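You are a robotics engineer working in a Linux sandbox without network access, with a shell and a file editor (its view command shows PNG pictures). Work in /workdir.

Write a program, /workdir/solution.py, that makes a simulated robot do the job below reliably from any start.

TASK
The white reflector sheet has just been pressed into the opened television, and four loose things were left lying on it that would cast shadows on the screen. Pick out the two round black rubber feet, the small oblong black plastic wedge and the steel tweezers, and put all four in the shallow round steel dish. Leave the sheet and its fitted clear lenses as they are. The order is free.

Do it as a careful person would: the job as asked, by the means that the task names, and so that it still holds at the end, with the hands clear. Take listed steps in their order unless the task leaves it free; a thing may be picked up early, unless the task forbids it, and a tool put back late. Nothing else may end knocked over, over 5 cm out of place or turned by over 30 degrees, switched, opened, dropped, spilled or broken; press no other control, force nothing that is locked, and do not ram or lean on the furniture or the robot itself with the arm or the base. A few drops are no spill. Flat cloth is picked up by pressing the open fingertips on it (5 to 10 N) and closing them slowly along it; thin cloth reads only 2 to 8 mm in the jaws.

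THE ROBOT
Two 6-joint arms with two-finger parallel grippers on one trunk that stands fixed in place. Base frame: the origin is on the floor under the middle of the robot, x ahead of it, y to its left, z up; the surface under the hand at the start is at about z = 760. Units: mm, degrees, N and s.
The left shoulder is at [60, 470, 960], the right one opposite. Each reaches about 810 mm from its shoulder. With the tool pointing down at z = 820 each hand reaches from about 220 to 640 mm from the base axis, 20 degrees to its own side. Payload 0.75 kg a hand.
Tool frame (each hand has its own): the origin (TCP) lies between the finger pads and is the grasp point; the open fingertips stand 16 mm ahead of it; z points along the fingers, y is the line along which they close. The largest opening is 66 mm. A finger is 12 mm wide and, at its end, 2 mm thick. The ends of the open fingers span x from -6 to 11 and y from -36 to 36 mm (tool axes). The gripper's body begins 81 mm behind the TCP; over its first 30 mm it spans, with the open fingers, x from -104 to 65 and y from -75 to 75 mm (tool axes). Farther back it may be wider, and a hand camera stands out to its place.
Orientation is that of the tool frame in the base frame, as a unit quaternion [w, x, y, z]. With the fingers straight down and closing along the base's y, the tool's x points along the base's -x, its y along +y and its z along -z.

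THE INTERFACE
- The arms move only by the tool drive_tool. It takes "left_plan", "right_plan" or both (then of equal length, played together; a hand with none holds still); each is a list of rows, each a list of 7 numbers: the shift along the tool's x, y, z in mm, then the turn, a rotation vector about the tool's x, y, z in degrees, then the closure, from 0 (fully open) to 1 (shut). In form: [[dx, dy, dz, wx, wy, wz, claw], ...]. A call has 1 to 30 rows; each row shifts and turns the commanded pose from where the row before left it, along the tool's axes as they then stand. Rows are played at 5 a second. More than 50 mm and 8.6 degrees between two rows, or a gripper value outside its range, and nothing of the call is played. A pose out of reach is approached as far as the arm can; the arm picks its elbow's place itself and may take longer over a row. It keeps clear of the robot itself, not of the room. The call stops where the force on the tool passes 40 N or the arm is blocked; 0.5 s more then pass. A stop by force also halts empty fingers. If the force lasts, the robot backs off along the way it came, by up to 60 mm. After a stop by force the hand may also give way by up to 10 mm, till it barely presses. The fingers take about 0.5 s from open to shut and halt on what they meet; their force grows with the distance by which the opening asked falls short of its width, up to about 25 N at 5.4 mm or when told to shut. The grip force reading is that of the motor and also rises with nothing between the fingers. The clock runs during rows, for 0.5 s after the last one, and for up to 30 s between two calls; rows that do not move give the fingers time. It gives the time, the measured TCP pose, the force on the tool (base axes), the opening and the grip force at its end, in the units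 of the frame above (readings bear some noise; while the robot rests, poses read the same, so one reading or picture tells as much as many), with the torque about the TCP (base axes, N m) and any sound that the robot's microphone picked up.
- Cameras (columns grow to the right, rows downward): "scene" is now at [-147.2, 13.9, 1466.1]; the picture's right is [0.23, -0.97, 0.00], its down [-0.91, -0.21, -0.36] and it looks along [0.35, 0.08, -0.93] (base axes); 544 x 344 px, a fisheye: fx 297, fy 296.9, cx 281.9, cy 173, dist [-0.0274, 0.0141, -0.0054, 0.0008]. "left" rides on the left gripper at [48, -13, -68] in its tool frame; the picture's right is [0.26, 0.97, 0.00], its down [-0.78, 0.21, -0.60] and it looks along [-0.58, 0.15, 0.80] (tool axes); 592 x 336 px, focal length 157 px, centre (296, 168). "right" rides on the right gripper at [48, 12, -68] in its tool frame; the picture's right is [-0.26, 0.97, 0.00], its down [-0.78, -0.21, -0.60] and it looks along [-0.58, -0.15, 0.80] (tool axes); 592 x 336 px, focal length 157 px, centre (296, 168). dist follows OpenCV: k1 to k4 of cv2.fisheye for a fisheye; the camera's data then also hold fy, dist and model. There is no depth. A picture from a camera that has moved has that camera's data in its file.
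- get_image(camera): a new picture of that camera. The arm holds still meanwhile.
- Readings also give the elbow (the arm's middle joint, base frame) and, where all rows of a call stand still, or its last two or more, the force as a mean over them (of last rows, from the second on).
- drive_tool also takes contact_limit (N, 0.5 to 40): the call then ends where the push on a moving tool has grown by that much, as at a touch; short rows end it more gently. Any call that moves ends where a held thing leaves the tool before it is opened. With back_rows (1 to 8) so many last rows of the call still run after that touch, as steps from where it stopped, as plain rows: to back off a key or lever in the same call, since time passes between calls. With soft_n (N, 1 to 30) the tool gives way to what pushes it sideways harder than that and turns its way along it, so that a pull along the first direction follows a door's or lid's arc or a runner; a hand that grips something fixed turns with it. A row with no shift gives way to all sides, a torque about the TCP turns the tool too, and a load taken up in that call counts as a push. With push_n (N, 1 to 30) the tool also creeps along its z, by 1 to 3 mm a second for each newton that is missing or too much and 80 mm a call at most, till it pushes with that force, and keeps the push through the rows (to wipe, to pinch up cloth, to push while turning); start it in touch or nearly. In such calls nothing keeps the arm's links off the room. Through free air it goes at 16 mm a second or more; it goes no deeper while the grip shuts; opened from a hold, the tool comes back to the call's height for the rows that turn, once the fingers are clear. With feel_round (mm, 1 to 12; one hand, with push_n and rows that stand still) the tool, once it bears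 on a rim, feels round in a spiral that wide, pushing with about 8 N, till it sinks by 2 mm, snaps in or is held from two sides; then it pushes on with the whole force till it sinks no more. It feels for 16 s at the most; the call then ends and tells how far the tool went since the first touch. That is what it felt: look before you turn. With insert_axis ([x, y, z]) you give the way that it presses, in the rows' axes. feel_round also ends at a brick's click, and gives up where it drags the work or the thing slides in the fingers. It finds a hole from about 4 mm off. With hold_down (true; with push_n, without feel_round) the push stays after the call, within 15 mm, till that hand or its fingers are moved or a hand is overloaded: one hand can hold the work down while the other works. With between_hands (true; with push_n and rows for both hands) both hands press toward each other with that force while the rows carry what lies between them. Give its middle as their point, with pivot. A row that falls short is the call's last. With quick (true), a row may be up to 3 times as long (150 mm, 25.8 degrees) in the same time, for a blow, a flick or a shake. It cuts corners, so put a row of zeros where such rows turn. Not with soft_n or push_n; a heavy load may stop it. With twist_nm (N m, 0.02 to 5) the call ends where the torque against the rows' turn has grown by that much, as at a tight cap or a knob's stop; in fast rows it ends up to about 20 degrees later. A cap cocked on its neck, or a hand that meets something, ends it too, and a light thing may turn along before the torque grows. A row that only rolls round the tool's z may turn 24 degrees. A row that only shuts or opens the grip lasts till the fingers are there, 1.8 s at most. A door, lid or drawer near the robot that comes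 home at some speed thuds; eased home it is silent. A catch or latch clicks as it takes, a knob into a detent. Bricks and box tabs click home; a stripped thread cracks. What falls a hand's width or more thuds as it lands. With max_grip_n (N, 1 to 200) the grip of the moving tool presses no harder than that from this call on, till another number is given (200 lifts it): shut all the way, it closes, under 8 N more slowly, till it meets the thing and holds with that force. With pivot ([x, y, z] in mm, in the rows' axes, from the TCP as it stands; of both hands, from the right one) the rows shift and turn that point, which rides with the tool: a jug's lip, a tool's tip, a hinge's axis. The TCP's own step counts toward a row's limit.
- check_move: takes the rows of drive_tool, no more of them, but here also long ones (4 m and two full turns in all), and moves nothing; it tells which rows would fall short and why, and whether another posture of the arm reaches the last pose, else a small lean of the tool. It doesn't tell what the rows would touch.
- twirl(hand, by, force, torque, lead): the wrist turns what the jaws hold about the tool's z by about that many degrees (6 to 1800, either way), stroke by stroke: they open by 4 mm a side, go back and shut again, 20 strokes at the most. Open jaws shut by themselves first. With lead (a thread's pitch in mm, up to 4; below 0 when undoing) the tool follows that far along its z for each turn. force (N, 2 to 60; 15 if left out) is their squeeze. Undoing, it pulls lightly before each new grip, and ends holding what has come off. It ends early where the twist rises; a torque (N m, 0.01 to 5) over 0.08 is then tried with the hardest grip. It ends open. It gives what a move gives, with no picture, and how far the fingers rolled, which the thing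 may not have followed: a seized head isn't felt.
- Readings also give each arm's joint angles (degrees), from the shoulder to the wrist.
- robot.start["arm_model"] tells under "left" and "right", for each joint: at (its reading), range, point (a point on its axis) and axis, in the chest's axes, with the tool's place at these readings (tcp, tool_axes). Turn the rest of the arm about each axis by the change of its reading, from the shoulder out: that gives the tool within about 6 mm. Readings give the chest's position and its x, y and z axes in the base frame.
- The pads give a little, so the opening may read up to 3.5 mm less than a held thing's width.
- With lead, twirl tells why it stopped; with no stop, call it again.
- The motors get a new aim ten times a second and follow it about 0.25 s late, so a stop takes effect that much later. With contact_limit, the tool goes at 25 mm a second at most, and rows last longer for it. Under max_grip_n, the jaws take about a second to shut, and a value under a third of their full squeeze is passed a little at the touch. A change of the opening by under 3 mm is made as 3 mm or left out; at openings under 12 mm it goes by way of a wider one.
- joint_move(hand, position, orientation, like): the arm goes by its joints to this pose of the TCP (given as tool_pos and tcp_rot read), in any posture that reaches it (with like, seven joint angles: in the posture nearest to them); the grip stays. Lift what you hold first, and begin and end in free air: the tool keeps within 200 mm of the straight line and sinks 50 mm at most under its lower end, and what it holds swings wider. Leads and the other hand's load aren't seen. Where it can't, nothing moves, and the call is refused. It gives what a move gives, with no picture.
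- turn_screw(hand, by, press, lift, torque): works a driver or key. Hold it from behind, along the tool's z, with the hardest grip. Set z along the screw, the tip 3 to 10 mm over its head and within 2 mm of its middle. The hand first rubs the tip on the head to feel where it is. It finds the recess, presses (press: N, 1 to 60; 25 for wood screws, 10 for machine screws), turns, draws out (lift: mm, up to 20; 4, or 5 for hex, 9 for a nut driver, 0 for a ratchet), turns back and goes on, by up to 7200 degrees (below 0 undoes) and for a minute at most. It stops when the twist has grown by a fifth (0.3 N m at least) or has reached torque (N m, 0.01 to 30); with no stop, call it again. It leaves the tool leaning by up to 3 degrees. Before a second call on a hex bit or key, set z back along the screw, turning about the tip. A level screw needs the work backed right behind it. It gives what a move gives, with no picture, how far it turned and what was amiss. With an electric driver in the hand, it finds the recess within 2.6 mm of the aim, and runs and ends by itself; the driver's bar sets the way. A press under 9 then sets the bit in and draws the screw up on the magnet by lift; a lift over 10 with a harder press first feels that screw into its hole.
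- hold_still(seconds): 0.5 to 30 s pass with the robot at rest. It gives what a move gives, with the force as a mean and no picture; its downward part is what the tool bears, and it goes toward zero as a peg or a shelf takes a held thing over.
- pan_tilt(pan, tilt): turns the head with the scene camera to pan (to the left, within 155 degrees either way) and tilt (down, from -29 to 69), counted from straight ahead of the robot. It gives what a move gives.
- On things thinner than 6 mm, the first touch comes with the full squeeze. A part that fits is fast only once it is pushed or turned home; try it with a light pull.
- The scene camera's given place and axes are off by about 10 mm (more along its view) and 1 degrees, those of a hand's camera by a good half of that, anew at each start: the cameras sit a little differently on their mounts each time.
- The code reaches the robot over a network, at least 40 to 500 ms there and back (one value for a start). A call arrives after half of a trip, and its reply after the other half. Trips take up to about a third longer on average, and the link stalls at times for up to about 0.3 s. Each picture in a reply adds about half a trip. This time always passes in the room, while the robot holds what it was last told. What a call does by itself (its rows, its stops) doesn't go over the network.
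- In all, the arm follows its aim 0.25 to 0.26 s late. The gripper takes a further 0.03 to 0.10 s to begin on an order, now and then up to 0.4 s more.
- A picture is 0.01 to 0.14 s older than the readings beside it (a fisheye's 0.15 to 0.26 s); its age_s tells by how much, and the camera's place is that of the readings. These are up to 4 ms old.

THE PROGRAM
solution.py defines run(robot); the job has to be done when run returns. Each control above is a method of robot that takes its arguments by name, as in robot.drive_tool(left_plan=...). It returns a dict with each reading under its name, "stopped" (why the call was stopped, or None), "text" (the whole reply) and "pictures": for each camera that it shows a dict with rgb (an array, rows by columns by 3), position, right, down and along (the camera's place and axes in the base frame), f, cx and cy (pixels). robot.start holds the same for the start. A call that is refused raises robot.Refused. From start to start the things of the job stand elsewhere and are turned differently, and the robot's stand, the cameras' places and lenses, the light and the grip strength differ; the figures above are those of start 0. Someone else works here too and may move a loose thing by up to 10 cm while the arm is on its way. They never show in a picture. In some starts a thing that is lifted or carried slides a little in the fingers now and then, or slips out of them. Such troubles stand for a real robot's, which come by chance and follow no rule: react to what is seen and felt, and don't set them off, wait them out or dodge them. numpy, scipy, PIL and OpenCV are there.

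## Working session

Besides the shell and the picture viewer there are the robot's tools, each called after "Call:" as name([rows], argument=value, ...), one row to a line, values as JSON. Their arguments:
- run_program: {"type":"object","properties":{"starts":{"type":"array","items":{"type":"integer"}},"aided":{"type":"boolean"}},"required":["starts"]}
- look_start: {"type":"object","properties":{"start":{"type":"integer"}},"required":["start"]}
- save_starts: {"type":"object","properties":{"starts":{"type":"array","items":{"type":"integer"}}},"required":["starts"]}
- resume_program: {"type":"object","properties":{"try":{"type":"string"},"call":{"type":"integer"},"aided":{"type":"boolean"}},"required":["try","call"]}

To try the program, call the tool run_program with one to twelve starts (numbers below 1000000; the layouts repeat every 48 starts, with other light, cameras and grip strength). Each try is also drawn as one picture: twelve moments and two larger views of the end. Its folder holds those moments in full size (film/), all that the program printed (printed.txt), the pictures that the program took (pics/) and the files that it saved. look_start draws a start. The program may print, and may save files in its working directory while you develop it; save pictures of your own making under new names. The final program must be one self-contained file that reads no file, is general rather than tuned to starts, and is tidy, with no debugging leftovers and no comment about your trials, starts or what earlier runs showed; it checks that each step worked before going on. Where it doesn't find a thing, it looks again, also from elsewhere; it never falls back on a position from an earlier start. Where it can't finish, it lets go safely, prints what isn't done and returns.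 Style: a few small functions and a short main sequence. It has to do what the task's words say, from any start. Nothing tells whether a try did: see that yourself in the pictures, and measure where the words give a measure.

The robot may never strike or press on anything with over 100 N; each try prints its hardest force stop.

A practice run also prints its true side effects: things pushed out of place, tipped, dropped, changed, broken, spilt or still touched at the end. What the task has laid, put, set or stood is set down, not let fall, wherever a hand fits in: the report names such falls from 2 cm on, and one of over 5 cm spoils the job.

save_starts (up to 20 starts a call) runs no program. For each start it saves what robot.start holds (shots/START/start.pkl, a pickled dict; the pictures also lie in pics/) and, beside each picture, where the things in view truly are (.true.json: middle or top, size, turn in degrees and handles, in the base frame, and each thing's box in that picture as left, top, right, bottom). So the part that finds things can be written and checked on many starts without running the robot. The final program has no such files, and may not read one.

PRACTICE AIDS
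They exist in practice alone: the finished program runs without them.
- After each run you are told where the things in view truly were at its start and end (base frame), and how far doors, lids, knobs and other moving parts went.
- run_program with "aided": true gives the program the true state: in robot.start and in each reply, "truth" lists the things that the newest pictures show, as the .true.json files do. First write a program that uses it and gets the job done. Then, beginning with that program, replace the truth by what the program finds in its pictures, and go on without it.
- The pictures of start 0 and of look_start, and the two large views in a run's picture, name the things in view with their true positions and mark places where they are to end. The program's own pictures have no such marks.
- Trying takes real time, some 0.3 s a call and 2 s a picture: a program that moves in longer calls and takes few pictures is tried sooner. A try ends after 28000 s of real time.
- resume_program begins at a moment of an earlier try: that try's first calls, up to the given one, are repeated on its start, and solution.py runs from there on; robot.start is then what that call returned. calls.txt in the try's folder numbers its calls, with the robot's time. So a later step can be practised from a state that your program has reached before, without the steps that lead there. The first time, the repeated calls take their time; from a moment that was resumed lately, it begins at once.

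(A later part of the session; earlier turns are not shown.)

View /workdir/dev/scene_0.png

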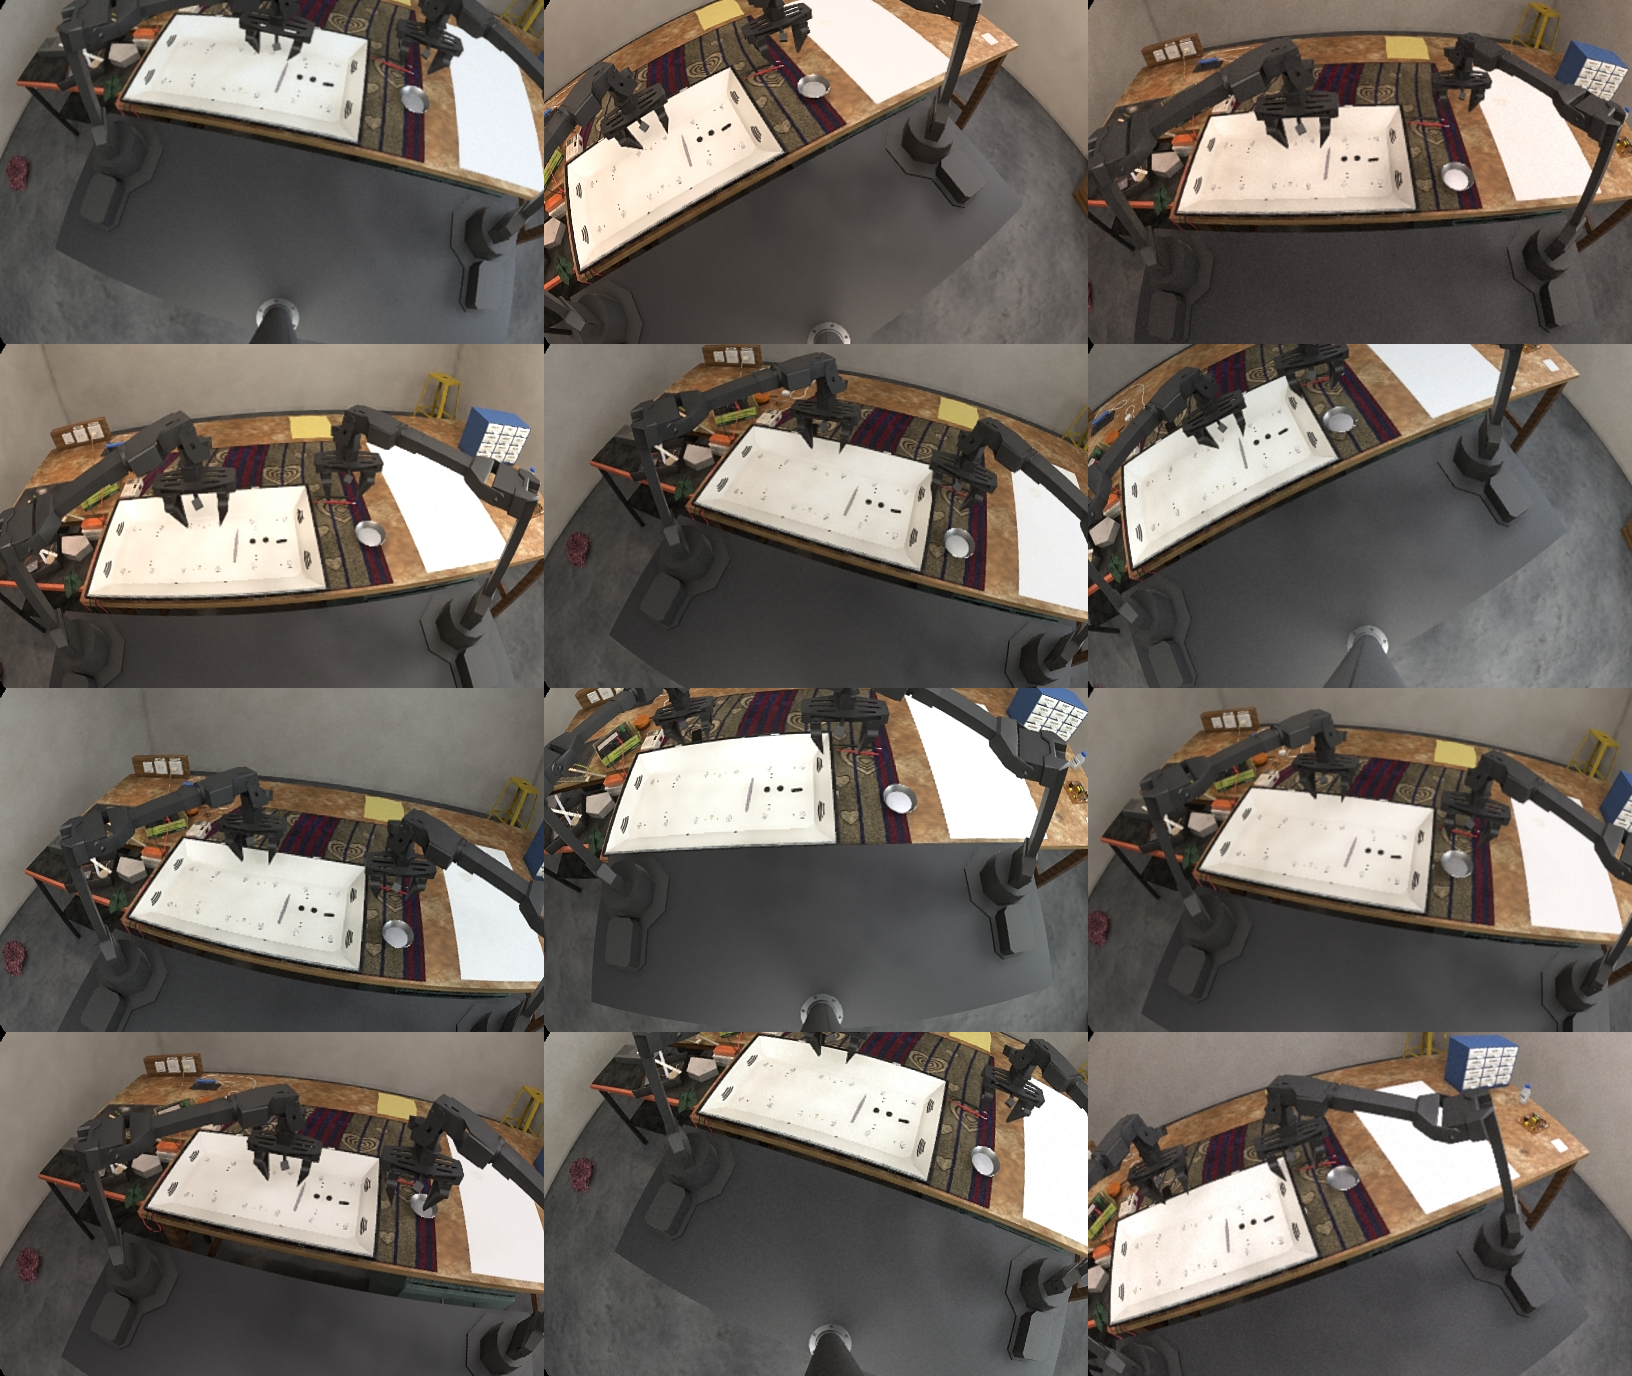

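View /workdir/dev/right_0.png

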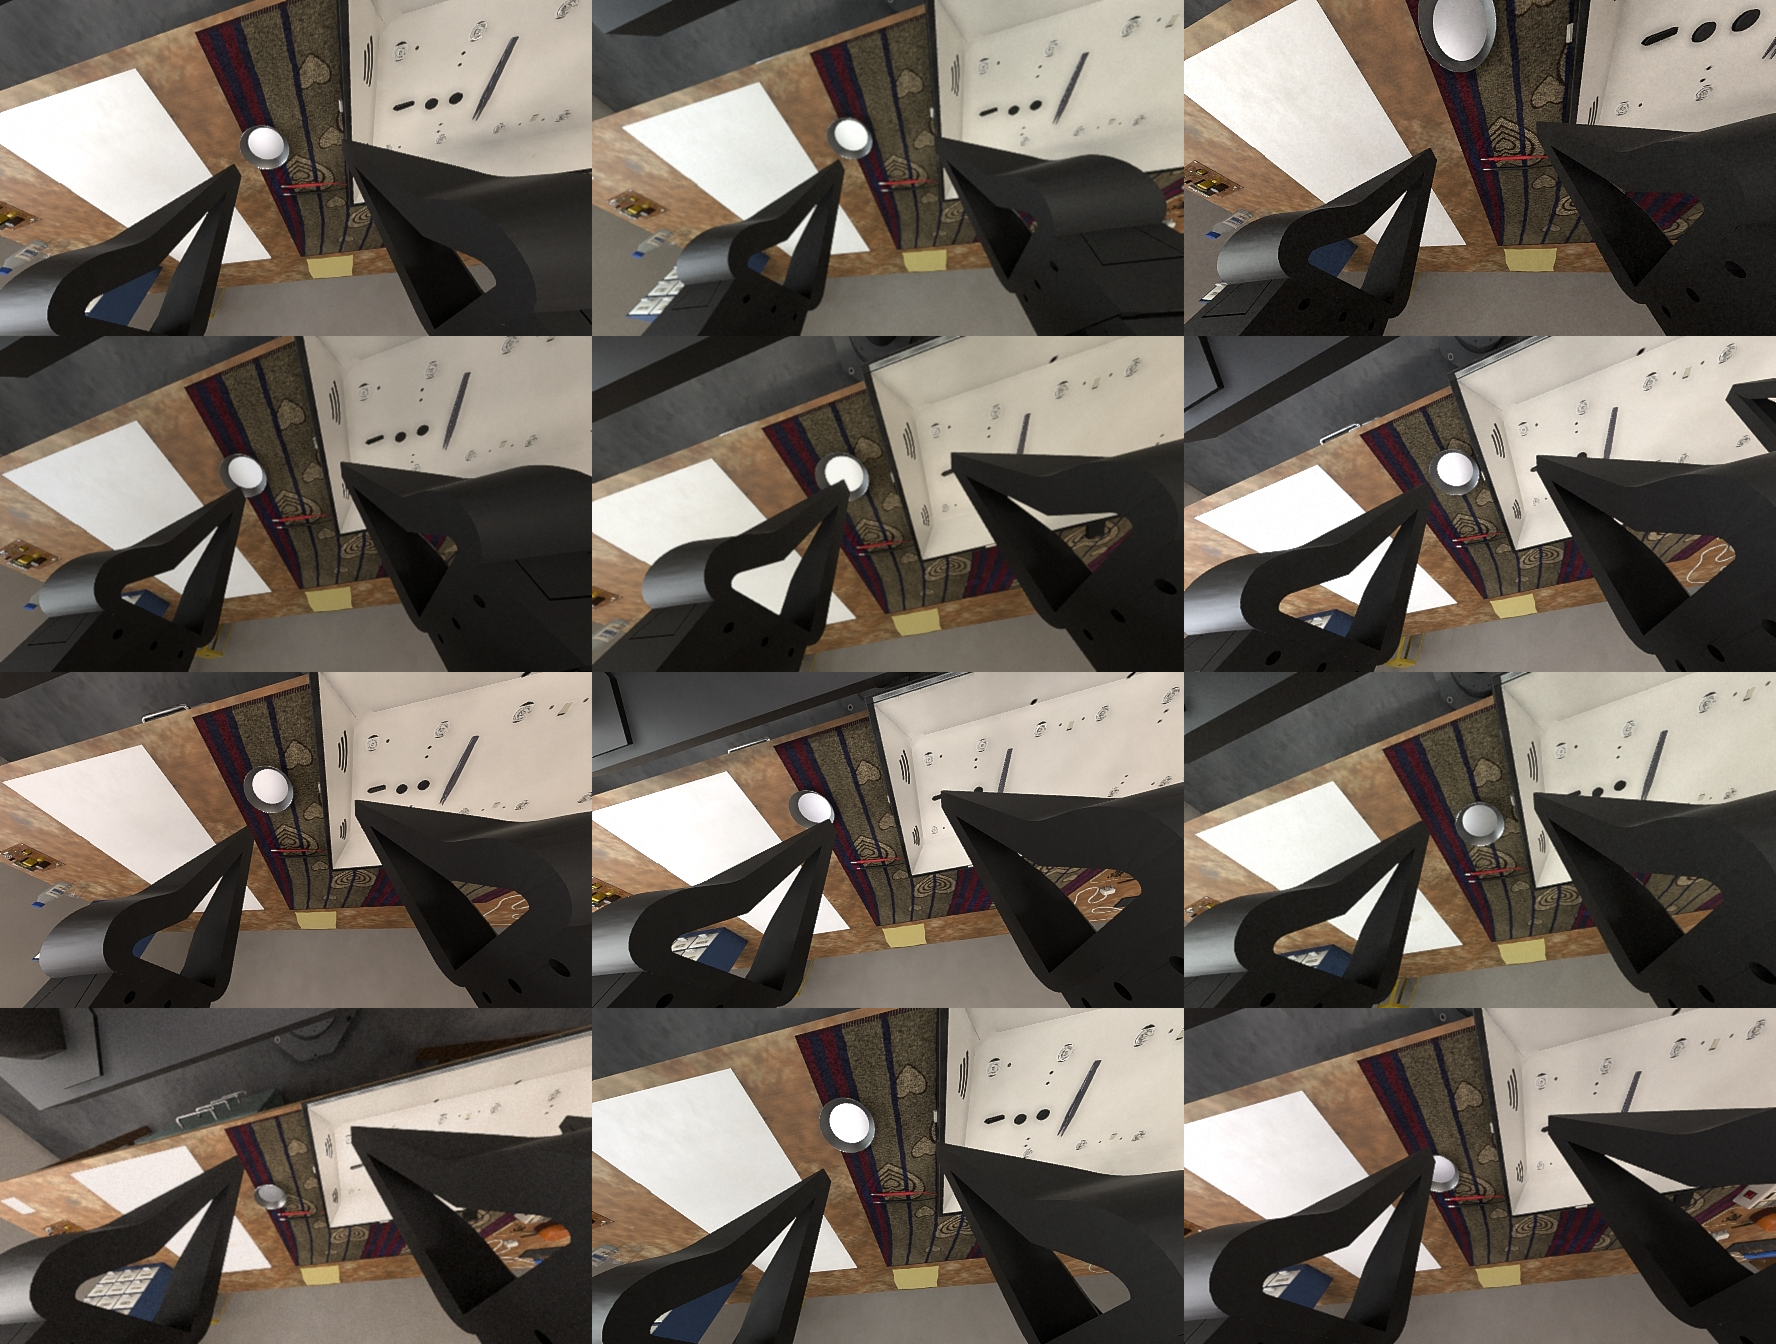

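```bash
cd /workdir && cat > dev/cams.py <<'E'
import json,pickle,numpy as np,cv2
from scipy.spatial.transform import Rotation as Rot
np.set_printoptions(precision=2,suppress=True,linewidth=200)
for s in range(24):
    st=pickle.load(open(f'shots/{s}/start.pkl','rb'))
    out=[]
    for h in ['right','left']:
        q=st[h+'_tcp_rot'];R=Rot.from_quat([*q[1:],q[0]]).as_matrix();p=np.array(st[h+'_tool_pos'])
        c=st['pictures'][h]
        out.append(f"{R.T@(c['position']-p)} {R.T@c['along']} {R.T@c['right']} f={c['f']} {c['rgb'].shape[:2]} {c.get('model','')}")
    c=st['pictures']['scene']
    print(s,*out,c['position'],c['f'],c['rgb'].shape,c.get('model'))
st=pickle.load(open(f'shots/2/start.pkl','rb'))
im=st['pictures']['right']['rgb']
cv2.imwrite('dev/z.png',cv2.resize(im,None,fx=3,fy=3,interpolation=cv2.INTER_CUBIC)[...,::-1])
E
python3 dev/cams.py
```

```text
0 [ 46.42  13.45 -67.84] [-0.58 -0.15  0.8 ] [-0.26  0.97  0.  ] f=157.1 (336, 592)  [ 47.82 -13.14 -68.73] [-0.58  0.15  0.8 ] [ 0.26  0.97 -0.  ] f=157.1 (336, 592)  [-147.2   13.9 1466.1] 297.0 (344, 544, 3) fisheye
1 [ 45.15  12.99 -64.75] [-0.58 -0.15  0.8 ] [-0.26  0.97 -0.  ] f=157.1 (336, 592)  [ 47.32 -13.01 -68.46] [-0.58  0.15  0.8 ] [0.26 0.97 0.  ] f=157.1 (336, 592)  [-148.6  -35.8 1471.5] 297.0 (344, 544, 3) fisheye
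2 [ 46.23  13.65 -68.17] [-0.58 -0.15  0.8 ] [-0.26  0.97 -0.  ] f=157.1 (336, 592)  [ 48.38 -13.72 -67.95] [-0.58  0.16  0.8 ] [ 0.26  0.97 -0.  ] f=157.1 (336, 592)  [-124.8   -5.1 1485.1] 297.0 (344, 544, 3) fisheye
3 [ 46.52  11.88 -67.9 ] [-0.58 -0.15  0.8 ] [-0.26  0.97  0.  ] f=157.1 (336, 592)  [ 48.41 -12.57 -68.77] [-0.58  0.15  0.8 ] [ 0.25  0.97 -0.  ] f=157.1 (336, 592)  [-117.9   -6.6 1494.3] 297.0 (344, 544, 3) fisheye
4 [ 47.37  14.02 -67.85] [-0.58 -0.15  0.8 ] [-0.26  0.97  0.  ] f=157.1 (336, 592)  [ 46.75 -13.19 -68.61] [-0.58  0.15  0.8 ] [ 0.26  0.97 -0.  ] f=157.1 (336, 592)  [-130.2   26.4 1483.7] 297.0 (344, 544, 3) fisheye
5 [ 47.32  11.72 -67.74] [-0.58 -0.15  0.8 ] [-0.26  0.97  0.  ] f=157.1 (336, 592)  [ 48.05 -12.55 -68.22] [-0.58  0.15  0.8 ] [ 0.25  0.97 -0.  ] f=157.1 (336, 592)  [-151.9  -29.8 1462.5] 297.0 (344, 544, 3) fisheye
6 [ 48.64  12.96 -67.82] [-0.58 -0.15  0.8 ] [-0.26  0.97 -0.  ] f=157.1 (336, 592)  [ 46.72 -12.41 -68.46] [-0.58  0.15  0.8 ] [0.25 0.97 0.  ] f=157.1 (336, 592)  [-115.5   21.2 1501.7] 297.0 (344, 544, 3) fisheye
7 [ 47.98  13.48 -67.98] [-0.58 -0.15  0.8 ] [-0.26  0.97 -0.  ] f=157.1 (336, 592)  [ 46.75 -12.45 -68.03] [-0.58  0.15  0.8 ] [0.26 0.97 0.  ] f=157.1 (336, 592)  [-142.3   -3.  1468.5] 297.0 (344, 544, 3) fisheye
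8 [ 47.17  14.12 -67.96] [-0.58 -0.15  0.8 ] [-0.26  0.97  0.  ] f=157.1 (336, 592)  [ 46.95 -13.59 -68.81] [-0.58  0.15  0.8 ] [ 0.26  0.97 -0.  ] f=157.1 (336, 592)  [-124.5   18.5 1487.8] 297.0 (344, 544, 3) fisheye
9 [ 48.62  12.62 -67.84] [-0.58 -0.15  0.8 ] [-0.26  0.97  0.  ] f=157.1 (336, 592)  [ 47.39 -12.04 -68.62] [-0.58  0.15  0.8 ] [ 0.26  0.97 -0.  ] f=157.1 (336, 592)  [-123.3   22.  1490.4] 297.0 (344, 544, 3) fisheye
10 [ 48.32  13.05 -67.72] [-0.57 -0.15  0.8 ] [-0.26  0.97  0.  ] f=157.1 (336, 592)  [ 46.62 -12.38 -68.2 ] [-0.58  0.15  0.8 ] [ 0.26  0.97 -0.  ] f=157.1 (336, 592)  [-149.1   20.5 1466.1] 297.0 (344, 544, 3) fisheye
11 [ 46.92  11.31 -67.94] [-0.58 -0.15  0.8 ] [-0.25  0.97  0.  ] f=157.1 (336, 592)  [ 48.35 -12.55 -68.62] [-0.58  0.15  0.8 ] [0.26 0.97 0.  ] f=157.1 (336, 592)  [-128.6  -34.  1489. ] 297.0 (344, 544, 3) fisheye
12 [ 46.28  13.21 -67.96] [-0.58 -0.15  0.8 ] [-0.26  0.97  0.  ] f=157.1 (336, 592)  [ 47.65 -13.21 -68.56] [-0.58  0.15  0.8 ] [ 0.26  0.97 -0.  ] f=157.1 (336, 592)  [-122.2  -36.9 1499.1] 297.0 (344, 544, 3) fisheye
13 [ 46.92  11.45 -67.72] [-0.58 -0.15  0.8 ] [-0.26  0.97  0.  ] f=157.1 (336, 592)  [ 48.19 -12.41 -68.54] [-0.58  0.15  0.8 ] [ 0.26  0.97 -0.  ] f=157.1 (336, 592)  [-132.3    4.6 1477.2] 297.0 (344, 544, 3) fisheye
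14 [ 46.18  11.61 -67.64] [-0.58 -0.15  0.8 ] [-0.26  0.97  0.  ] f=157.1 (336, 592)  [ 48.29 -12.65 -68.32] [-0.58  0.15  0.8 ] [0.26 0.97 0.  ] f=157.1 (336, 592)  [-124.6  -46.2 1502.6] 297.0 (344, 544, 3) fisheye
15 [ 48.61  12.66 -67.81] [-0.58 -0.15  0.8 ] [-0.25  0.97  0.  ] f=157.1 (336, 592)  [ 47.12 -12.21 -68.55] [-0.58  0.15  0.8 ] [0.26 0.97 0.  ] f=157.1 (336, 592)  [-123.4   14.6 1488.2] 297.0 (344, 544, 3) fisheye
16 [ 47.56  11.65 -67.82] [-0.58 -0.15  0.8 ] [-0.26  0.97 -0.  ] f=157.1 (336, 592)  [ 47.72 -12.25 -68.52] [-0.58  0.15  0.8 ] [0.26 0.97 0.  ] f=157.1 (336, 592)  [-115.8   -2.1 1497.2] 297.0 (344, 544, 3) fisheye
17 [ 46.14  12.56 -67.84] [-0.58 -0.15  0.8 ] [-0.25  0.97 -0.  ] f=157.1 (336, 592)  [ 47.79 -13.15 -68.62] [-0.58  0.16  0.8 ] [ 0.26  0.97 -0.  ] f=157.1 (336, 592)  [-103.8   16.2 1527.2] 297.0 (344, 544, 3) fisheye
18 [ 47.98  13.49 -68.2 ] [-0.58 -0.15  0.8 ] [-0.26  0.97 -0.  ] f=157.1 (336, 592)  [ 46.85 -12.65 -68.53] [-0.58  0.15  0.8 ] [ 0.25  0.97 -0.  ] f=157.1 (336, 592)  [-115.5  -14.4 1499.3] 297.0 (344, 544, 3) fisheye
19 [ 46.01  12.48 -68.28] [-0.58 -0.15  0.8 ] [-0.26  0.97  0.  ] f=157.1 (336, 592)  [ 48.02 -13.38 -68.4 ] [-0.58  0.15  0.8 ] [ 0.26  0.97 -0.  ] f=157.1 (336, 592)  [-104.9  -10.4 1521.5] 297.0 (344, 544, 3) fisheye
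20 [ 47.33  11.51 -68.03] [-0.58 -0.15  0.8 ] [-0.26  0.97  0.  ] f=157.1 (336, 592)  [ 48.39 -12.25 -68.51] [-0.58  0.15  0.8 ] [ 0.26  0.97 -0.  ] f=157.1 (336, 592)  [-100.8    0.8 1535.2] 297.0 (344, 544, 3) fisheye
21 [ 48.64  12.36 -67.91] [-0.58 -0.15  0.8 ] [-0.26  0.97  0.  ] f=157.1 (336, 592)  [ 47.12 -12.01 -68.45] [-0.58  0.15  0.8 ] [0.26 0.97 0.  ] f=157.1 (336, 592)  [-149.7   22.1 1466.1] 297.0 (344, 544, 3) fisheye
22 [ 46.64  12.32 -67.86] [-0.58 -0.15  0.8 ] [-0.25  0.97  0.  ] f=157.1 (336, 592)  [ 47.99 -13.15 -68.72] [-0.58  0.16  0.8 ] [ 0.26  0.97 -0.  ] f=157.1 (336, 592)  [-145.2   -6.8 1466.6] 297.0 (344, 544, 3) fisheye
23 [ 48.81  13.39 -67.67] [-0.58 -0.15  0.8 ] [-0.26  0.97  0.  ] f=157.1 (336, 592)  [ 46.86 -12.34 -68.74] [-0.58  0.15  0.8 ] [0.26 0.97 0.  ] f=157.1 (336, 592)  [-106.2   19.9 1521.4] 297.0 (344, 544, 3) fisheye
```

View /workdir/dev/z.png

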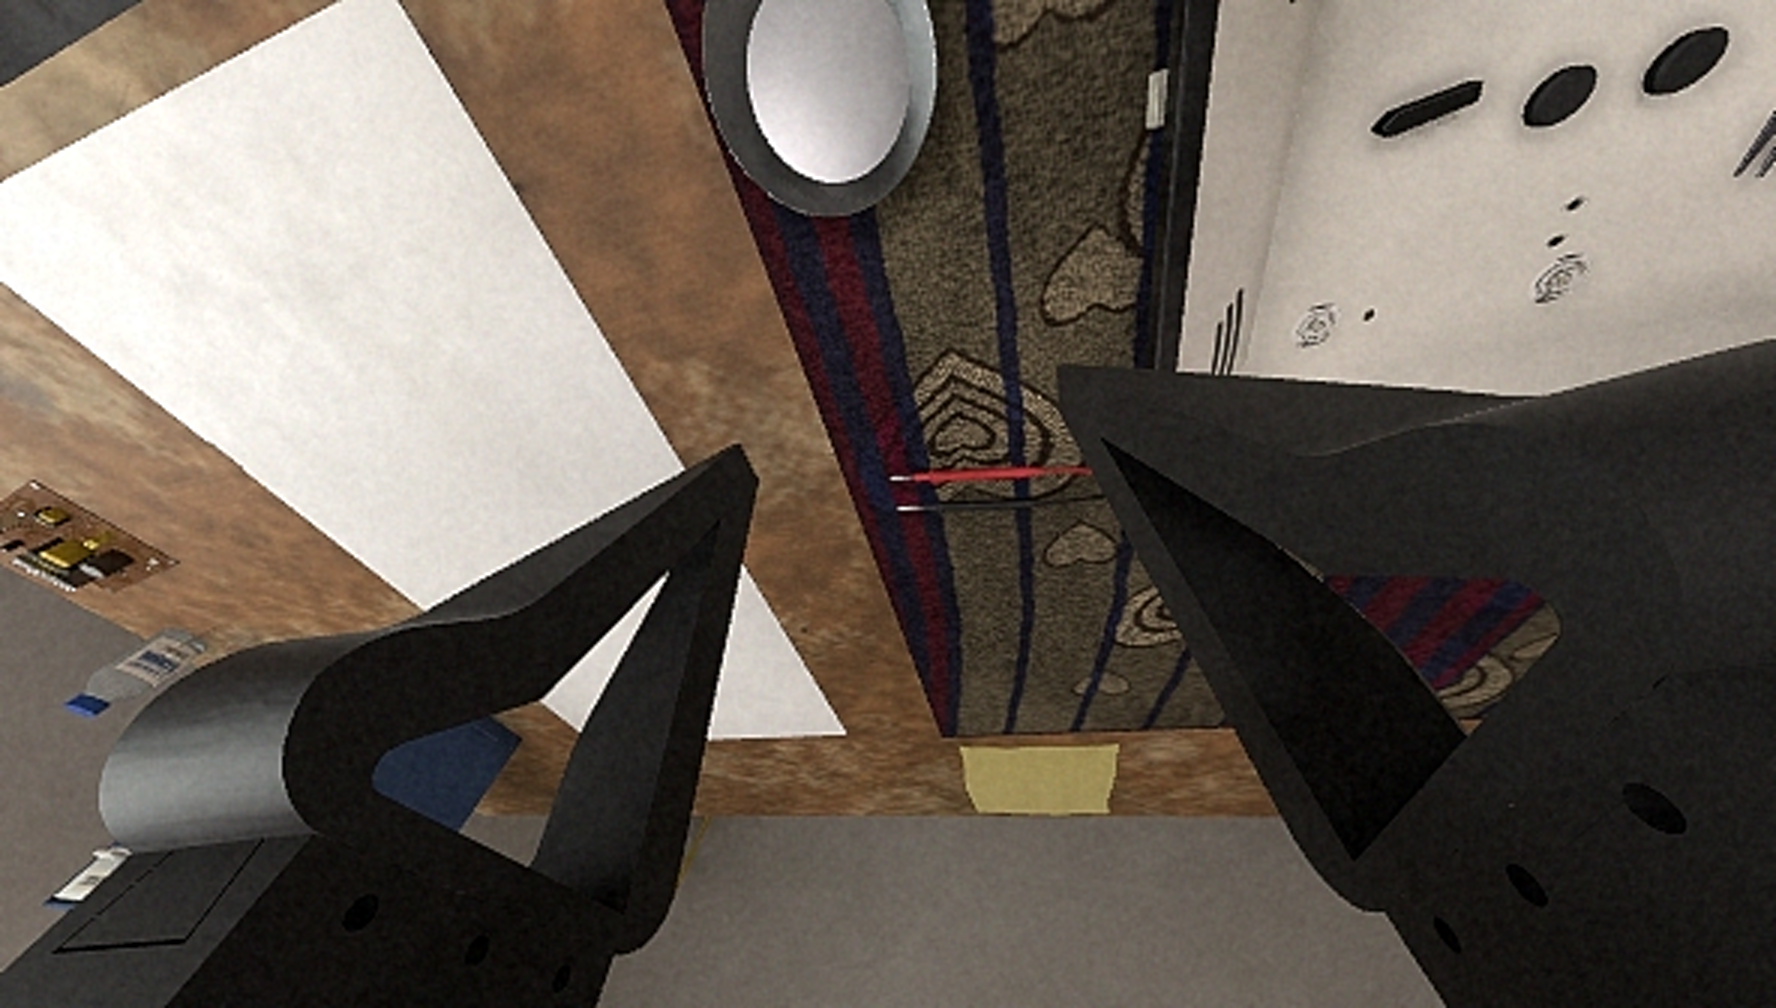

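```bash
cd /workdir && cat > solution.py <<'E'
import numpy as np, pickle
from scipy.spatial.transform import Rotation as Rot
np.set_printoptions(precision=1,suppress=True,linewidth=200)
LOG=[]
def pose(r,h):
    q=r[h+'_tcp_rot']; return np.array(r[h+'_tool_pos'],float),Rot.from_quat([*q[1:],q[0]]).as_matrix()
def down(az,lean=0):
    return Rot.from_euler('z',az,degrees=True).as_matrix()@Rot.from_euler('y',-lean,degrees=True).as_matrix()@np.diag([-1.,1,-1])
class Arm:
    def __init__(s,robot,h):
        s.robot=robot;s.h=h;s.r=robot.start;s.p,s.R=pose(s.r,h);s.c=0
    def go(s,p,R=None,c=None,step=30,rest=1,tag='',**kw):
        R=s.R if R is None else R; c=s.c if c is None else c
        p=np.array(p,float)
        rv=Rot.from_matrix(s.R.T@R).as_rotvec()
        n=int(max(1,np.ceil(np.linalg.norm(p-s.p)/step),np.ceil(np.degrees(np.linalg.norm(rv))/8)))
        rows=[];Rk=s.R
        for k in range(n):
            rows.append([*(Rk.T@(p-s.p)/n),*np.degrees(rv/n),c]);Rk=Rk@Rot.from_rotvec(rv/n).as_matrix()
        rows+=[[0]*6+[c]]*rest
        r=s.robot.drive_tool(**{s.h+'_plan':[[float(x) for x in w] for w in rows]},**kw)
        s.p,s.R,s.c,s.r=p,R,c,r
        mp,mR=pose(r,s.h)
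        print(tag,'t',r['time'],'cmd',p,'err',mp-p,'rot',np.degrees(Rot.from_matrix(mR@R.T).as_rotvec()),'F',r[s.h+'_force'],'gap',r[s.h+'_finger_gap'],r[s.h+'_finger_force'],r['stopped'],list(r['pictures']))
        LOG.append((tag,p,R,r))
        return r
def pic(robot,c,tag):
    r=robot.get_image(camera=c);LOG.append((tag,None,None,r));return r
def run(robot):
    try: main(robot)
    finally: pickle.dump(LOG,open('log.pkl','wb'))
def main(robot):
    L,R=Arm(robot,'left'),Arm(robot,'right')
    r=robot.pan_tilt(pan=-5,tilt=52);print(r['text'],list(r['pictures']))
    r=L.go([330,330,1000],down(-30),tag='park');print(r['text'])
    r=pic(robot,'scene','scene');print(r['text'],r.keys())
    R.go([400,-30,900],down(50),tag='over')
    pic(robot,'right','over')
    R.go([400,-10,850],down(50),tag='low')
    for c in [0,.3,.6,.85,1]:
        R.go(R.p,c=c,tag='c%.2f'%c,rest=3);pic(robot,'right','c%.2f'%c)
    R.go([410,-10,850],c=.5,tag='x+10')
    for k in range(4): R.go(R.p+[2,0,0],tag='x+2')
    for k in range(4): R.go(R.p+[-2,0,0],tag='x-2')
    R.go([405,0,820],tag='820');pic(robot,'right','820')
    for k in range(4): R.go(R.p+[0,0,-2],tag='z-2')
    for k in range(4): R.go(R.p+[0,0,2],tag='z+2')
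    r=R.go([405,0,770],step=4,contact_limit=3,rest=0,tag='touch');print(r['text'])
    pic(robot,'right','touch')
    R.go(R.p,tag='still',rest=2)
    R.go(R.p+[0,0,50],tag='up')
    R.go(R.p+[0,0,50],tag='up')
    R.go([440,-270,900],down(20),tag='dish');pic(robot,'right','dish')
    R.go([464,-274,840],down(20),tag='dish');pic(robot,'right','dish')
    L.go([420,150,880],down(0),tag='tw');pic(robot,'left','tw')
    L.go([439,142,830],down(0),tag='tw');pic(robot,'left','tw')
    L.go([439,142,830],down(-40),tag='tw');pic(robot,'left','tw')
    pic(robot,'scene','end')
E
```

```text
(no output)
```

Call:
run_program(starts=[0], aided=true)

```text
start 0: the program ran to its end; ended at 52 s after 51 calls; force stops 0; side effects: none; picture: runs/003_start0/film.png
truly, at the start (base frame, mm): black plastic wedge middle [441.0, 0.0, 777.0], turned -83.0 degrees; steel screw dish middle [464.0, -274.0, 774.0], turned 51.0 degrees; rubber foot middle [449.0, 49.0, 776.0], turned -91.0 degrees; rubber foot middle [450.0, 90.0, 775.0], turned -89.0 degrees; steel tweezers middle [439.0, 142.0, 773.0], turned -4.0 degrees; sprung leg of the steel tweezers middle [438.0, 142.0, 776.0], turned to 3.4 degrees (shut 0.0, open 4.0); white reflector sheet middle [451.0, 249.0, 782.0], its own corners [[251.0, 598.0, 809.0], [251.0, -98.0, 809.0], [652.0, -98.0, 808.0], [652.0, 598.0, 808.0]], 100% lying open; opened television middle [450.0, 248.0, 788.0], turned -90.0 degrees; red probe of the LED tester middle [600.0, -223.0, 766.0], turned -98.0 degrees; black probe of the LED tester middle [630.0, -223.0, 766.0], turned -98.0 degrees; heart pattern blanket middle [635.0, 143.0, 761.0], its own corners [[260.0, 633.0, 761.0], [260.0, -315.0, 761.0], [1010.0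, -315.0, 761.0], [1010.0, 482.0, 761.0]], 100% lying open
truly, at the end (base frame, mm): black plastic wedge middle [441.0, 0.0, 777.0], turned -83.0 degrees; steel screw dish middle [464.0, -274.0, 774.0], turned 51.0 degrees; rubber foot middle [449.0, 49.0, 776.0], turned -91.0 degrees; rubber foot middle [450.0, 90.0, 775.0], turned -89.0 degrees; steel tweezers middle [439.0, 142.0, 773.0], turned -4.0 degrees; sprung leg of the steel tweezers middle [438.0, 142.0, 776.0], turned to 3.4 degrees (shut 0.0, open 4.0); white reflector sheet middle [451.0, 249.0, 782.0], its own corners [[251.0, 598.0, 809.0], [251.0, -98.0, 809.0], [652.0, -98.0, 808.0], [652.0, 598.0, 808.0]], 100% lying open; opened television middle [450.0, 248.0, 788.0], turned -90.0 degrees; heart pattern blanket middle [635.0, 143.0, 761.0], its own corners [[260.0, 633.0, 761.0], [260.0, -315.0, 761.0], [1010.0, -315.0, 761.0], [1010.0, 482.0, 761.0]], 100% lying open; red probe of the LED tester middle [600.0, -223.0, 766.0], turned -98.0 degrees; black probe of the LED tester middle [630.0, -223.0, 766.0], turned -98.0 degrees; black stand foot of the television middle [714.0, 379.0, 768.0], turned -164.0 degrees; top drawer of the chest middle [418.0, -490.0, 547.0], slid to 0.0 (shut 0.0, open 380.0); white diffuser plate middle [635.0, -645.0, 761.0], turned 0.0 degrees
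truly, parts that move: sprung leg of the steel tweezers turns from 0 (shut) to 4 (open) degrees: 3.4 at the start, 3.4 to 3.4 on the way, 3.4 at the end; top drawer of the chest slides from 0 (shut) to 380 (open) mm: 0 at the start, 0 to 0 on the way, 0 at the end
ne []
z+2 t 33.4 cmd [405.   0. 816.] err [2.7 1.  2.5] rot [ 0.3 -0.5  0.1] F [-1.3, -3.7, 1.5] gap 33.0 0.1 None []
z+2 t 34.5 cmd [405.   0. 818.] err [1.9 0.1 0.2] rot [ 0.1 -0.3  0.1] F [0.7, -0.8, 0.9] gap 33.0 0.1 None []
z+2 t 35.5 cmd [405.   0. 820.] err [ 1.6 -0.4  0.2] rot [-0.1 -0.2  0.1] F [-16.2, -22.2, -1.0] gap 33.0 0.0 None []
touch t 36.7 cmd [405.   0. 770.] err [ 1.3 -0.6 53. ] rot [-0.3  0.   0.2] F [-15.0, -20.9, -0.1] gap 33.0 0.1 stopped in row 3 (right hand): the force on the tool changed by as much as was asked; the commanded pose now lies on the row's line, as far along as the tool got []
time: 36.7
left_tool_pos: [328.3, 328.6, 998.9]
left_tcp_rot: [-0.003, 0.258, 0.966, -0.003]
left_force: [3.2, -3.6, 2.1]
left_ft_torque: [0.21, 0.22, 0.01]
left_finger_gap: 65.9
left_finger_force: 0.0
left_joint angles: [27.5, -9.0, 0.0, 111.9, 0.4, 77.4, -2.5]
left_elbow: [69.9, 464.9, 1265.8]
right_tool_pos: [406.3, -0.6, 823.0]
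right_tcp_rot: [-0.001, -0.424, 0.906, -0.002]
right_force: [-15.0, -20.9, -0.1]
right_ft_torque: [0.27, -0.23, 0.02]
right_finger_gap: 33.0
right_finger_force: 0.1
right_joint angles: [53.6, 58.7, 0.0, 39.3, -0.2, 82.2, 3.5]
right_elbow: [230.1, -238.9, 1064.8]
right joints allow a turn about the tool's z of: [170.0, -170.0]
chest position: [0.0, 0.1, 960.0]
chest axes: [[1.0, 0.0, 0.0], [0.0, 1.0, 0.0], [0.0, 0.0, 1.0]]
head pan, tilt: [-5.0, 52.1]
stopped in row 3 (right hand): the force on the tool changed by as much as was asked; the commanded pose now lies on the row's line, as far along as the tool got
still t 38.1 cmd [405.   0. 770.] err [ 1.3 -0.4 53.2] rot [-0.3  0.   0.2] F [-13.1, -18.8, -0.9] gap 33.0 0.0 None []
up t 39.6 cmd [405.   0. 820.] err [-1.  -3.  33.3] rot [-1.8  1.1  0.2] F [-1.5, -3.8, -8.0] gap 33.0 0.1 None []
up t 40.8 cmd [405.   0. 870.] err [ 0.3 -0.3 57.6] rot [ 0.1 -0.3  0.2] F [-7.5, -10.4, 0.4] gap 33.0 0.0 None []
dish t 43.7 cmd [ 440. -270.  900.] err [-1.   3.7 46.4] rot [-0.5  1.1  0. ] F [16.0, 9.5, 0.9] gap 33.0 0.1 None []
dish t 45.3 cmd [ 464. -274.  840.] err [ 0.6  1.9 62.5] rot [ 0.5 -0.7 -0.2] F [1.3, 0.7, 6.4] gap 33.0 0.0 None []
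tw t 47.9 cmd [420. 150. 880.] err [-2.5  2.3  0.4] rot [-0.3  0.2  0.1] F [-13.4, 12.0, 0.0] gap 65.9 0.1 None []
tw t 49.3 cmd [439. 142. 830.] err [-2.8 -2.3  0.3] rot [0.  0.5 0.2] F [-13.8, 11.8, 2.9] gap 65.9 0.1 None []
tw t 51.4 cmd [439. 142. 830.] err [-1.9 -2.5  0.2] rot [-0.1  0.4  0.4] F [-2.4, 0.6, 3.1] gap 65.9 0.1 None []
```

```bash
cd /workdir && ls runs/003_start0 runs/003_start0/pics; head -c 9000 runs/003_start0/printed.txt
```

```text
runs/003_start0:
calls.txt
film
film.png
log.pkl
pics
printed.txt
solution.py

runs/003_start0/pics:
000_left.json
000_left.png
000_right.json
000_right.png
000_scene.json
000_scene.png
003_scene.json
003_scene.png
005_right.json
005_right.png
009_right.json
009_right.png
011_right.json
011_right.png
013_right.json
013_right.png
016_right.json
016_right.png
018_right.json
018_right.png
031_right.json
031_right.png
043_right.json
043_right.png
049_right.json
049_right.png
051_right.json
051_right.png
054_left.json
054_left.png
056_left.json
056_left.png
058_left.json
058_left.png
059_scene.json
059_scene.png
time: 1.3
left_tool_pos: [325.1, 140.2, 990.2]
left_tcp_rot: [-0.004, 0.001, 1.0, 0.004]
left_force: [-2.2, 2.5, -1.5]
left_ft_torque: [-0.12, -0.18, 0.0]
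left_finger_gap: 65.9
left_finger_force: 0.1
left_joint angles: [51.2, 13.7, 0.0, 85.3, 0.1, 81.6, 51.0]
left_elbow: [141.1, 369.1, 1237.1]
right_tool_pos: [372.5, -190.4, 1008.7]
right_tcp_rot: [-0.004, -0.001, 1.0, -0.004]
right_force: [-2.2, -1.1, -0.9]
right_ft_torque: [0.17, -0.05, -0.03]
right_finger_gap: 65.9
right_finger_force: 0.1
right_joint angles: [41.9, 12.6, 0.0, 83.4, 0.0, 84.7, 41.7]
right_elbow: [151.9, -388.0, 1240.0]
chest position: [0.0, 0.1, 960.0]
chest axes: [[1.0, 0.0, 0.0], [0.0, 1.0, 0.0], [0.0, 0.0, 1.0]]
head pan, tilt: [-5.0, 52.1] []
park t 3.5 cmd [ 330.  330. 1000.] err [-0.9 -3.  -3.1] rot [-0.2  0.6 -0. ] F [10.5, -6.7, 1.7] gap 65.9 0.0 None []
time: 3.5
left_tool_pos: [329.1, 327.0, 996.9]
left_tcp_rot: [-0.005, 0.259, 0.966, -0.003]
left_force: [10.5, -6.7, 1.7]
left_ft_torque: [-0.01, 0.07, 0.05]
left_finger_gap: 65.9
left_finger_force: 0.0
left_joint angles: [27.7, -8.5, 0.0, 111.8, 0.5, 77.2, -2.4]
left_elbow: [72.9, 463.0, 1266.2]
right_tool_pos: [372.5, -190.4, 1008.8]
right_tcp_rot: [-0.004, -0.001, 1.0, -0.004]
right_force: [-1.6, -0.4, -1.6]
right_ft_torque: [0.16, -0.06, -0.08]
right_finger_gap: 65.9
right_finger_force: 0.0
right_joint angles: [41.9, 12.6, 0.0, 83.4, 0.0, 84.7, 41.7]
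right_elbow: [151.9, -388.0, 1240.0]
left joints allow a turn about the tool's z of: [170.0, -170.0]
chest position: [0.0, 0.1, 960.0]
chest axes: [[1.0, 0.0, 0.0], [0.0, 1.0, 0.0], [0.0, 0.0, 1.0]]
head pan, tilt: [-5.0, 52.1]
taken dict_keys(['stopped', 'text', 'taken', 'truth', 'pictures'])
over t 6.0 cmd [400. -30. 900.] err [-0.6 -1.5  3.3] rot [-0.  -0.3 -0.5] F [-15.5, -21.4, -3.0] gap 65.9 0.1 None []
low t 7.4 cmd [400. -10. 850.] err [ 0.7 -3.1  3.8] rot [-0.2 -0.2  0.1] F [-15.4, -21.6, 0.7] gap 65.9 0.0 None []
c0.00 t 8.8 cmd [400. -10. 850.] err [ 0.7 -2.8  3.9] rot [-0.2 -0.2  0.1] F [-13.8, -19.2, 0.9] gap 65.9 0.1 None []
c0.30 t 10.6 cmd [400. -10. 850.] err [ 1.  -2.2  3.2] rot [-0.2 -0.2  0.1] F [-13.9, -18.6, 0.2] gap 46.1 0.1 None []
c0.60 t 12.4 cmd [400. -10. 850.] err [ 1.  -1.9  3.3] rot [-0.  -0.3  0.1] F [-12.0, -17.7, 0.6] gap 26.0 0.0 None []
c0.85 t 14.3 cmd [400. -10. 850.] err [ 1.3 -1.6  3.1] rot [-0.  -0.3  0.1] F [-12.7, -17.8, -1.2] gap 9.9 0.1 None []
c1.00 t 16.1 cmd [400. -10. 850.] err [ 1.3 -1.6  2.8] rot [-0.  -0.3  0.1] F [-0.8, -0.9, 2.9] gap 0.0 19.4 None []
x+10 t 17.3 cmd [410. -10. 850.] err [-1.  -1.3  2.3] rot [-0.  -0.3 -0.1] F [-17.8, -24.2, -0.7] gap 33.0 0.0 None []
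x+2 t 18.4 cmd [412. -10. 850.] err [-0.9 -0.4  1.9] rot [-0.  -0.3 -0.1] F [-18.8, -23.5, -1.6] gap 33.0 0.2 None []
x+2 t 19.4 cmd [414. -10. 850.] err [-0.1  0.5  2.2] rot [ 0.  -0.4 -0. ] F [-19.6, -25.3, -2.2] gap 33.0 0.0 None []
x+2 t 20.4 cmd [416. -10. 850.] err [-0.8 -0.1  2. ] rot [-0.  -0.3 -0. ] F [-20.0, -24.3, 0.1] gap 33.0 0.1 None []
x+2 t 21.4 cmd [418. -10. 850.] err [-0.2  0.7  1.7] rot [-0.  -0.3 -0. ] F [-19.7, -24.3, -2.1] gap 33.0 0.0 None []
x-2 t 22.5 cmd [416. -10. 850.] err [1.8 0.6 1.6] rot [-0.  -0.3 -0. ] F [5.4, 7.4, 3.0] gap 33.0 0.1 None []
x-2 t 23.5 cmd [414. -10. 850.] err [ 1.8 -1.3 -3.4] rot [-0.4  0.1  0.1] F [10.2, 12.2, 2.8] gap 33.0 0.1 None []
x-2 t 24.6 cmd [412. -10. 850.] err [ 1.7 -3.1 -9.8] rot [-0.8  0.4  0.1] F [14.6, 18.3, -0.2] gap 33.0 0.0 None []
x-2 t 25.6 cmd [410. -10. 850.] err [  0.4  -3.2 -13.5] rot [-1.1  0.6  0.1] F [17.7, 20.8, -0.8] gap 33.0 0.1 None []
820 t 26.8 cmd [405.   0. 820.] err [ 2.  -2.2  3.2] rot [-0.3  0.   0.1] F [-15.6, -22.8, 1.6] gap 33.0 0.1 None []
z-2 t 28.0 cmd [405.   0. 818.] err [ 2.  -0.8  2.9] rot [-0.2 -0.2  0.1] F [-6.6, -10.6, 2.9] gap 33.0 0.0 None []
z-2 t 29.1 cmd [405.   0. 816.] err [2.7 0.4 4.8] rot [ 0.2 -0.4  0.1] F [4.2, 5.3, 5.0] gap 33.0 0.0 None []
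z-2 t 30.1 cmd [405.   0. 814.] err [2.8 1.1 6.3] rot [ 0.3 -0.5  0.1] F [2.6, 2.3, 4.7] gap 33.0 0.0 None []
z-2 t 31.1 cmd [405.   0. 812.] err [3.  1.1 7.3] rot [ 0.5 -0.5  0.1] F [2.6, 3.7, 5.0] gap 33.0 0.0 None []
z+2 t 32.1 cmd [405.   0. 814.] err [2.9 1.  5. ] rot [ 0.3 -0.5  0.1] F [-1.7, -3.6, 2.5] gap 33.0 0.1 None []
z+2 t 33.4 cmd [405.   0. 816.] err [2.7 1.  2.5] rot [ 0.3 -0.5  0.1] F [-1.3, -3.7, 1.5] gap 33.0 0.1 None []
z+2 t 34.5 cmd [405.   0. 818.] err [1.9 0.1 0.2] rot [ 0.1 -0.3  0.1] F [0.7, -0.8, 0.9] gap 33.0 0.1 None []
z+2 t 35.5 cmd [405.   0. 820.] err [ 1.6 -0.4  0.2] rot [-0.1 -0.2  0.1] F [-16.2, -22.2, -1.0] gap 33.0 0.0 None []
touch t 36.7 cmd [405.   0. 770.] err [ 1.3 -0.6 53. ] rot [-0.3  0.   0.2] F [-15.0, -20.9, -0.1] gap 33.0 0.1 stopped in row 3 (right hand): the force on the tool changed by as much as was asked; the commanded pose now lies on the row's line, as far along as the tool got []
time: 36.7
left_tool_pos: [328.3, 328.6, 998.9]
left_tcp_rot: [-0.003, 0.258, 0.966, -0.003]
left_force: [3.2, -3.6, 2.1]
left_ft_torque: [0.21, 0.22, 0.01]
left_finger_gap: 65.9
left_finger_force: 0.0
left_joint angles: [27.5, -9.0, 0.0, 111.9, 0.4, 77.4, -2.5]
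left_elbow: [69.9, 464.9, 1265.8]
right_tool_pos: [406.3, -0.6, 823.0]
right_tcp_rot: [-0.001, -0.424, 0.906, -0.002]
right_force: [-15.0, -20.9, -0.1]
right_ft_torque: [0.27, -0.23, 0.02]
right_finger_gap: 33.0
right_finger_force: 0.1
right_joint angles: [53.6, 58.7, 0.0, 39.3, -0.2, 82.2, 3.5]
right_elbow: [230.1, -238.9, 1064.8]
right joints allow a turn about the tool's z of: [170.0, -170.0]
chest position: [0.0, 0.1, 960.0]
chest axes: [[1.0, 0.0, 0.0], [0.0, 1.0, 0.0], [0.0, 0.0, 1.0]]
head pan, tilt: [-5.0, 52.1]
stopped in row 3 (right hand): the force on the tool changed by as much as was asked; the commanded pose now lies on the row's line, as far along as the tool got
still t 38.1 cmd [405.   0. 770.] err [ 1.3 -0.4 53.2] rot [-0.3  0.   0.2] F [-13.1, -18.8, -0.9] gap 33.0 0.0 None []
up t 39.6 cmd [405.   0. 820.] err [-1.  -3.  33.3] rot [-1.8  1.1  0.2] F [-1.5, -3.8, -8.0] gap 33.0 0.1 None []
up t 40.8 cmd [405.   0. 870.] err [ 0.3 -0.3 57.6] rot [ 0.1 -0.3  0.2] F [-7.5, -10.4, 0.4] gap 33.0 0.0 None []
dish t 43.7 cmd [ 440. -270.  900.] err [-1.   3.7 46.4] rot [-0.5  1.1  0. ] F [16.0, 9.5, 0.9] gap 33.0 0.1 None []
dish t 45.3 cmd [ 464. -274.  840.] err [ 0.6  1.9 62.5] rot [ 0.5 -0.7 -0.2] F [1.3, 0.7, 6.4] gap 33.0 0.0 None []
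tw t 47.9 cmd [420. 150. 880.] err [-2.5  2.3  0.4] rot [-0.3  0.2  0.1] F [-13.4, 12.0, 0.0] gap 65.9 0.1 None []
tw t 49.3 cmd [439. 142. 830.] err [-2.8 -2.3  0.3] rot [0.  0.5 0.2] F [-13.8, 11.8, 2.9] gap 65.9 0.1 None []
tw t 51.4 cmd [439. 142. 830.] err [-1.9 -2.5  0.2] rot [-0.1  0.4  0.4] F [-2.4, 0.6, 3.1] gap 65.9 0.1 None []
```

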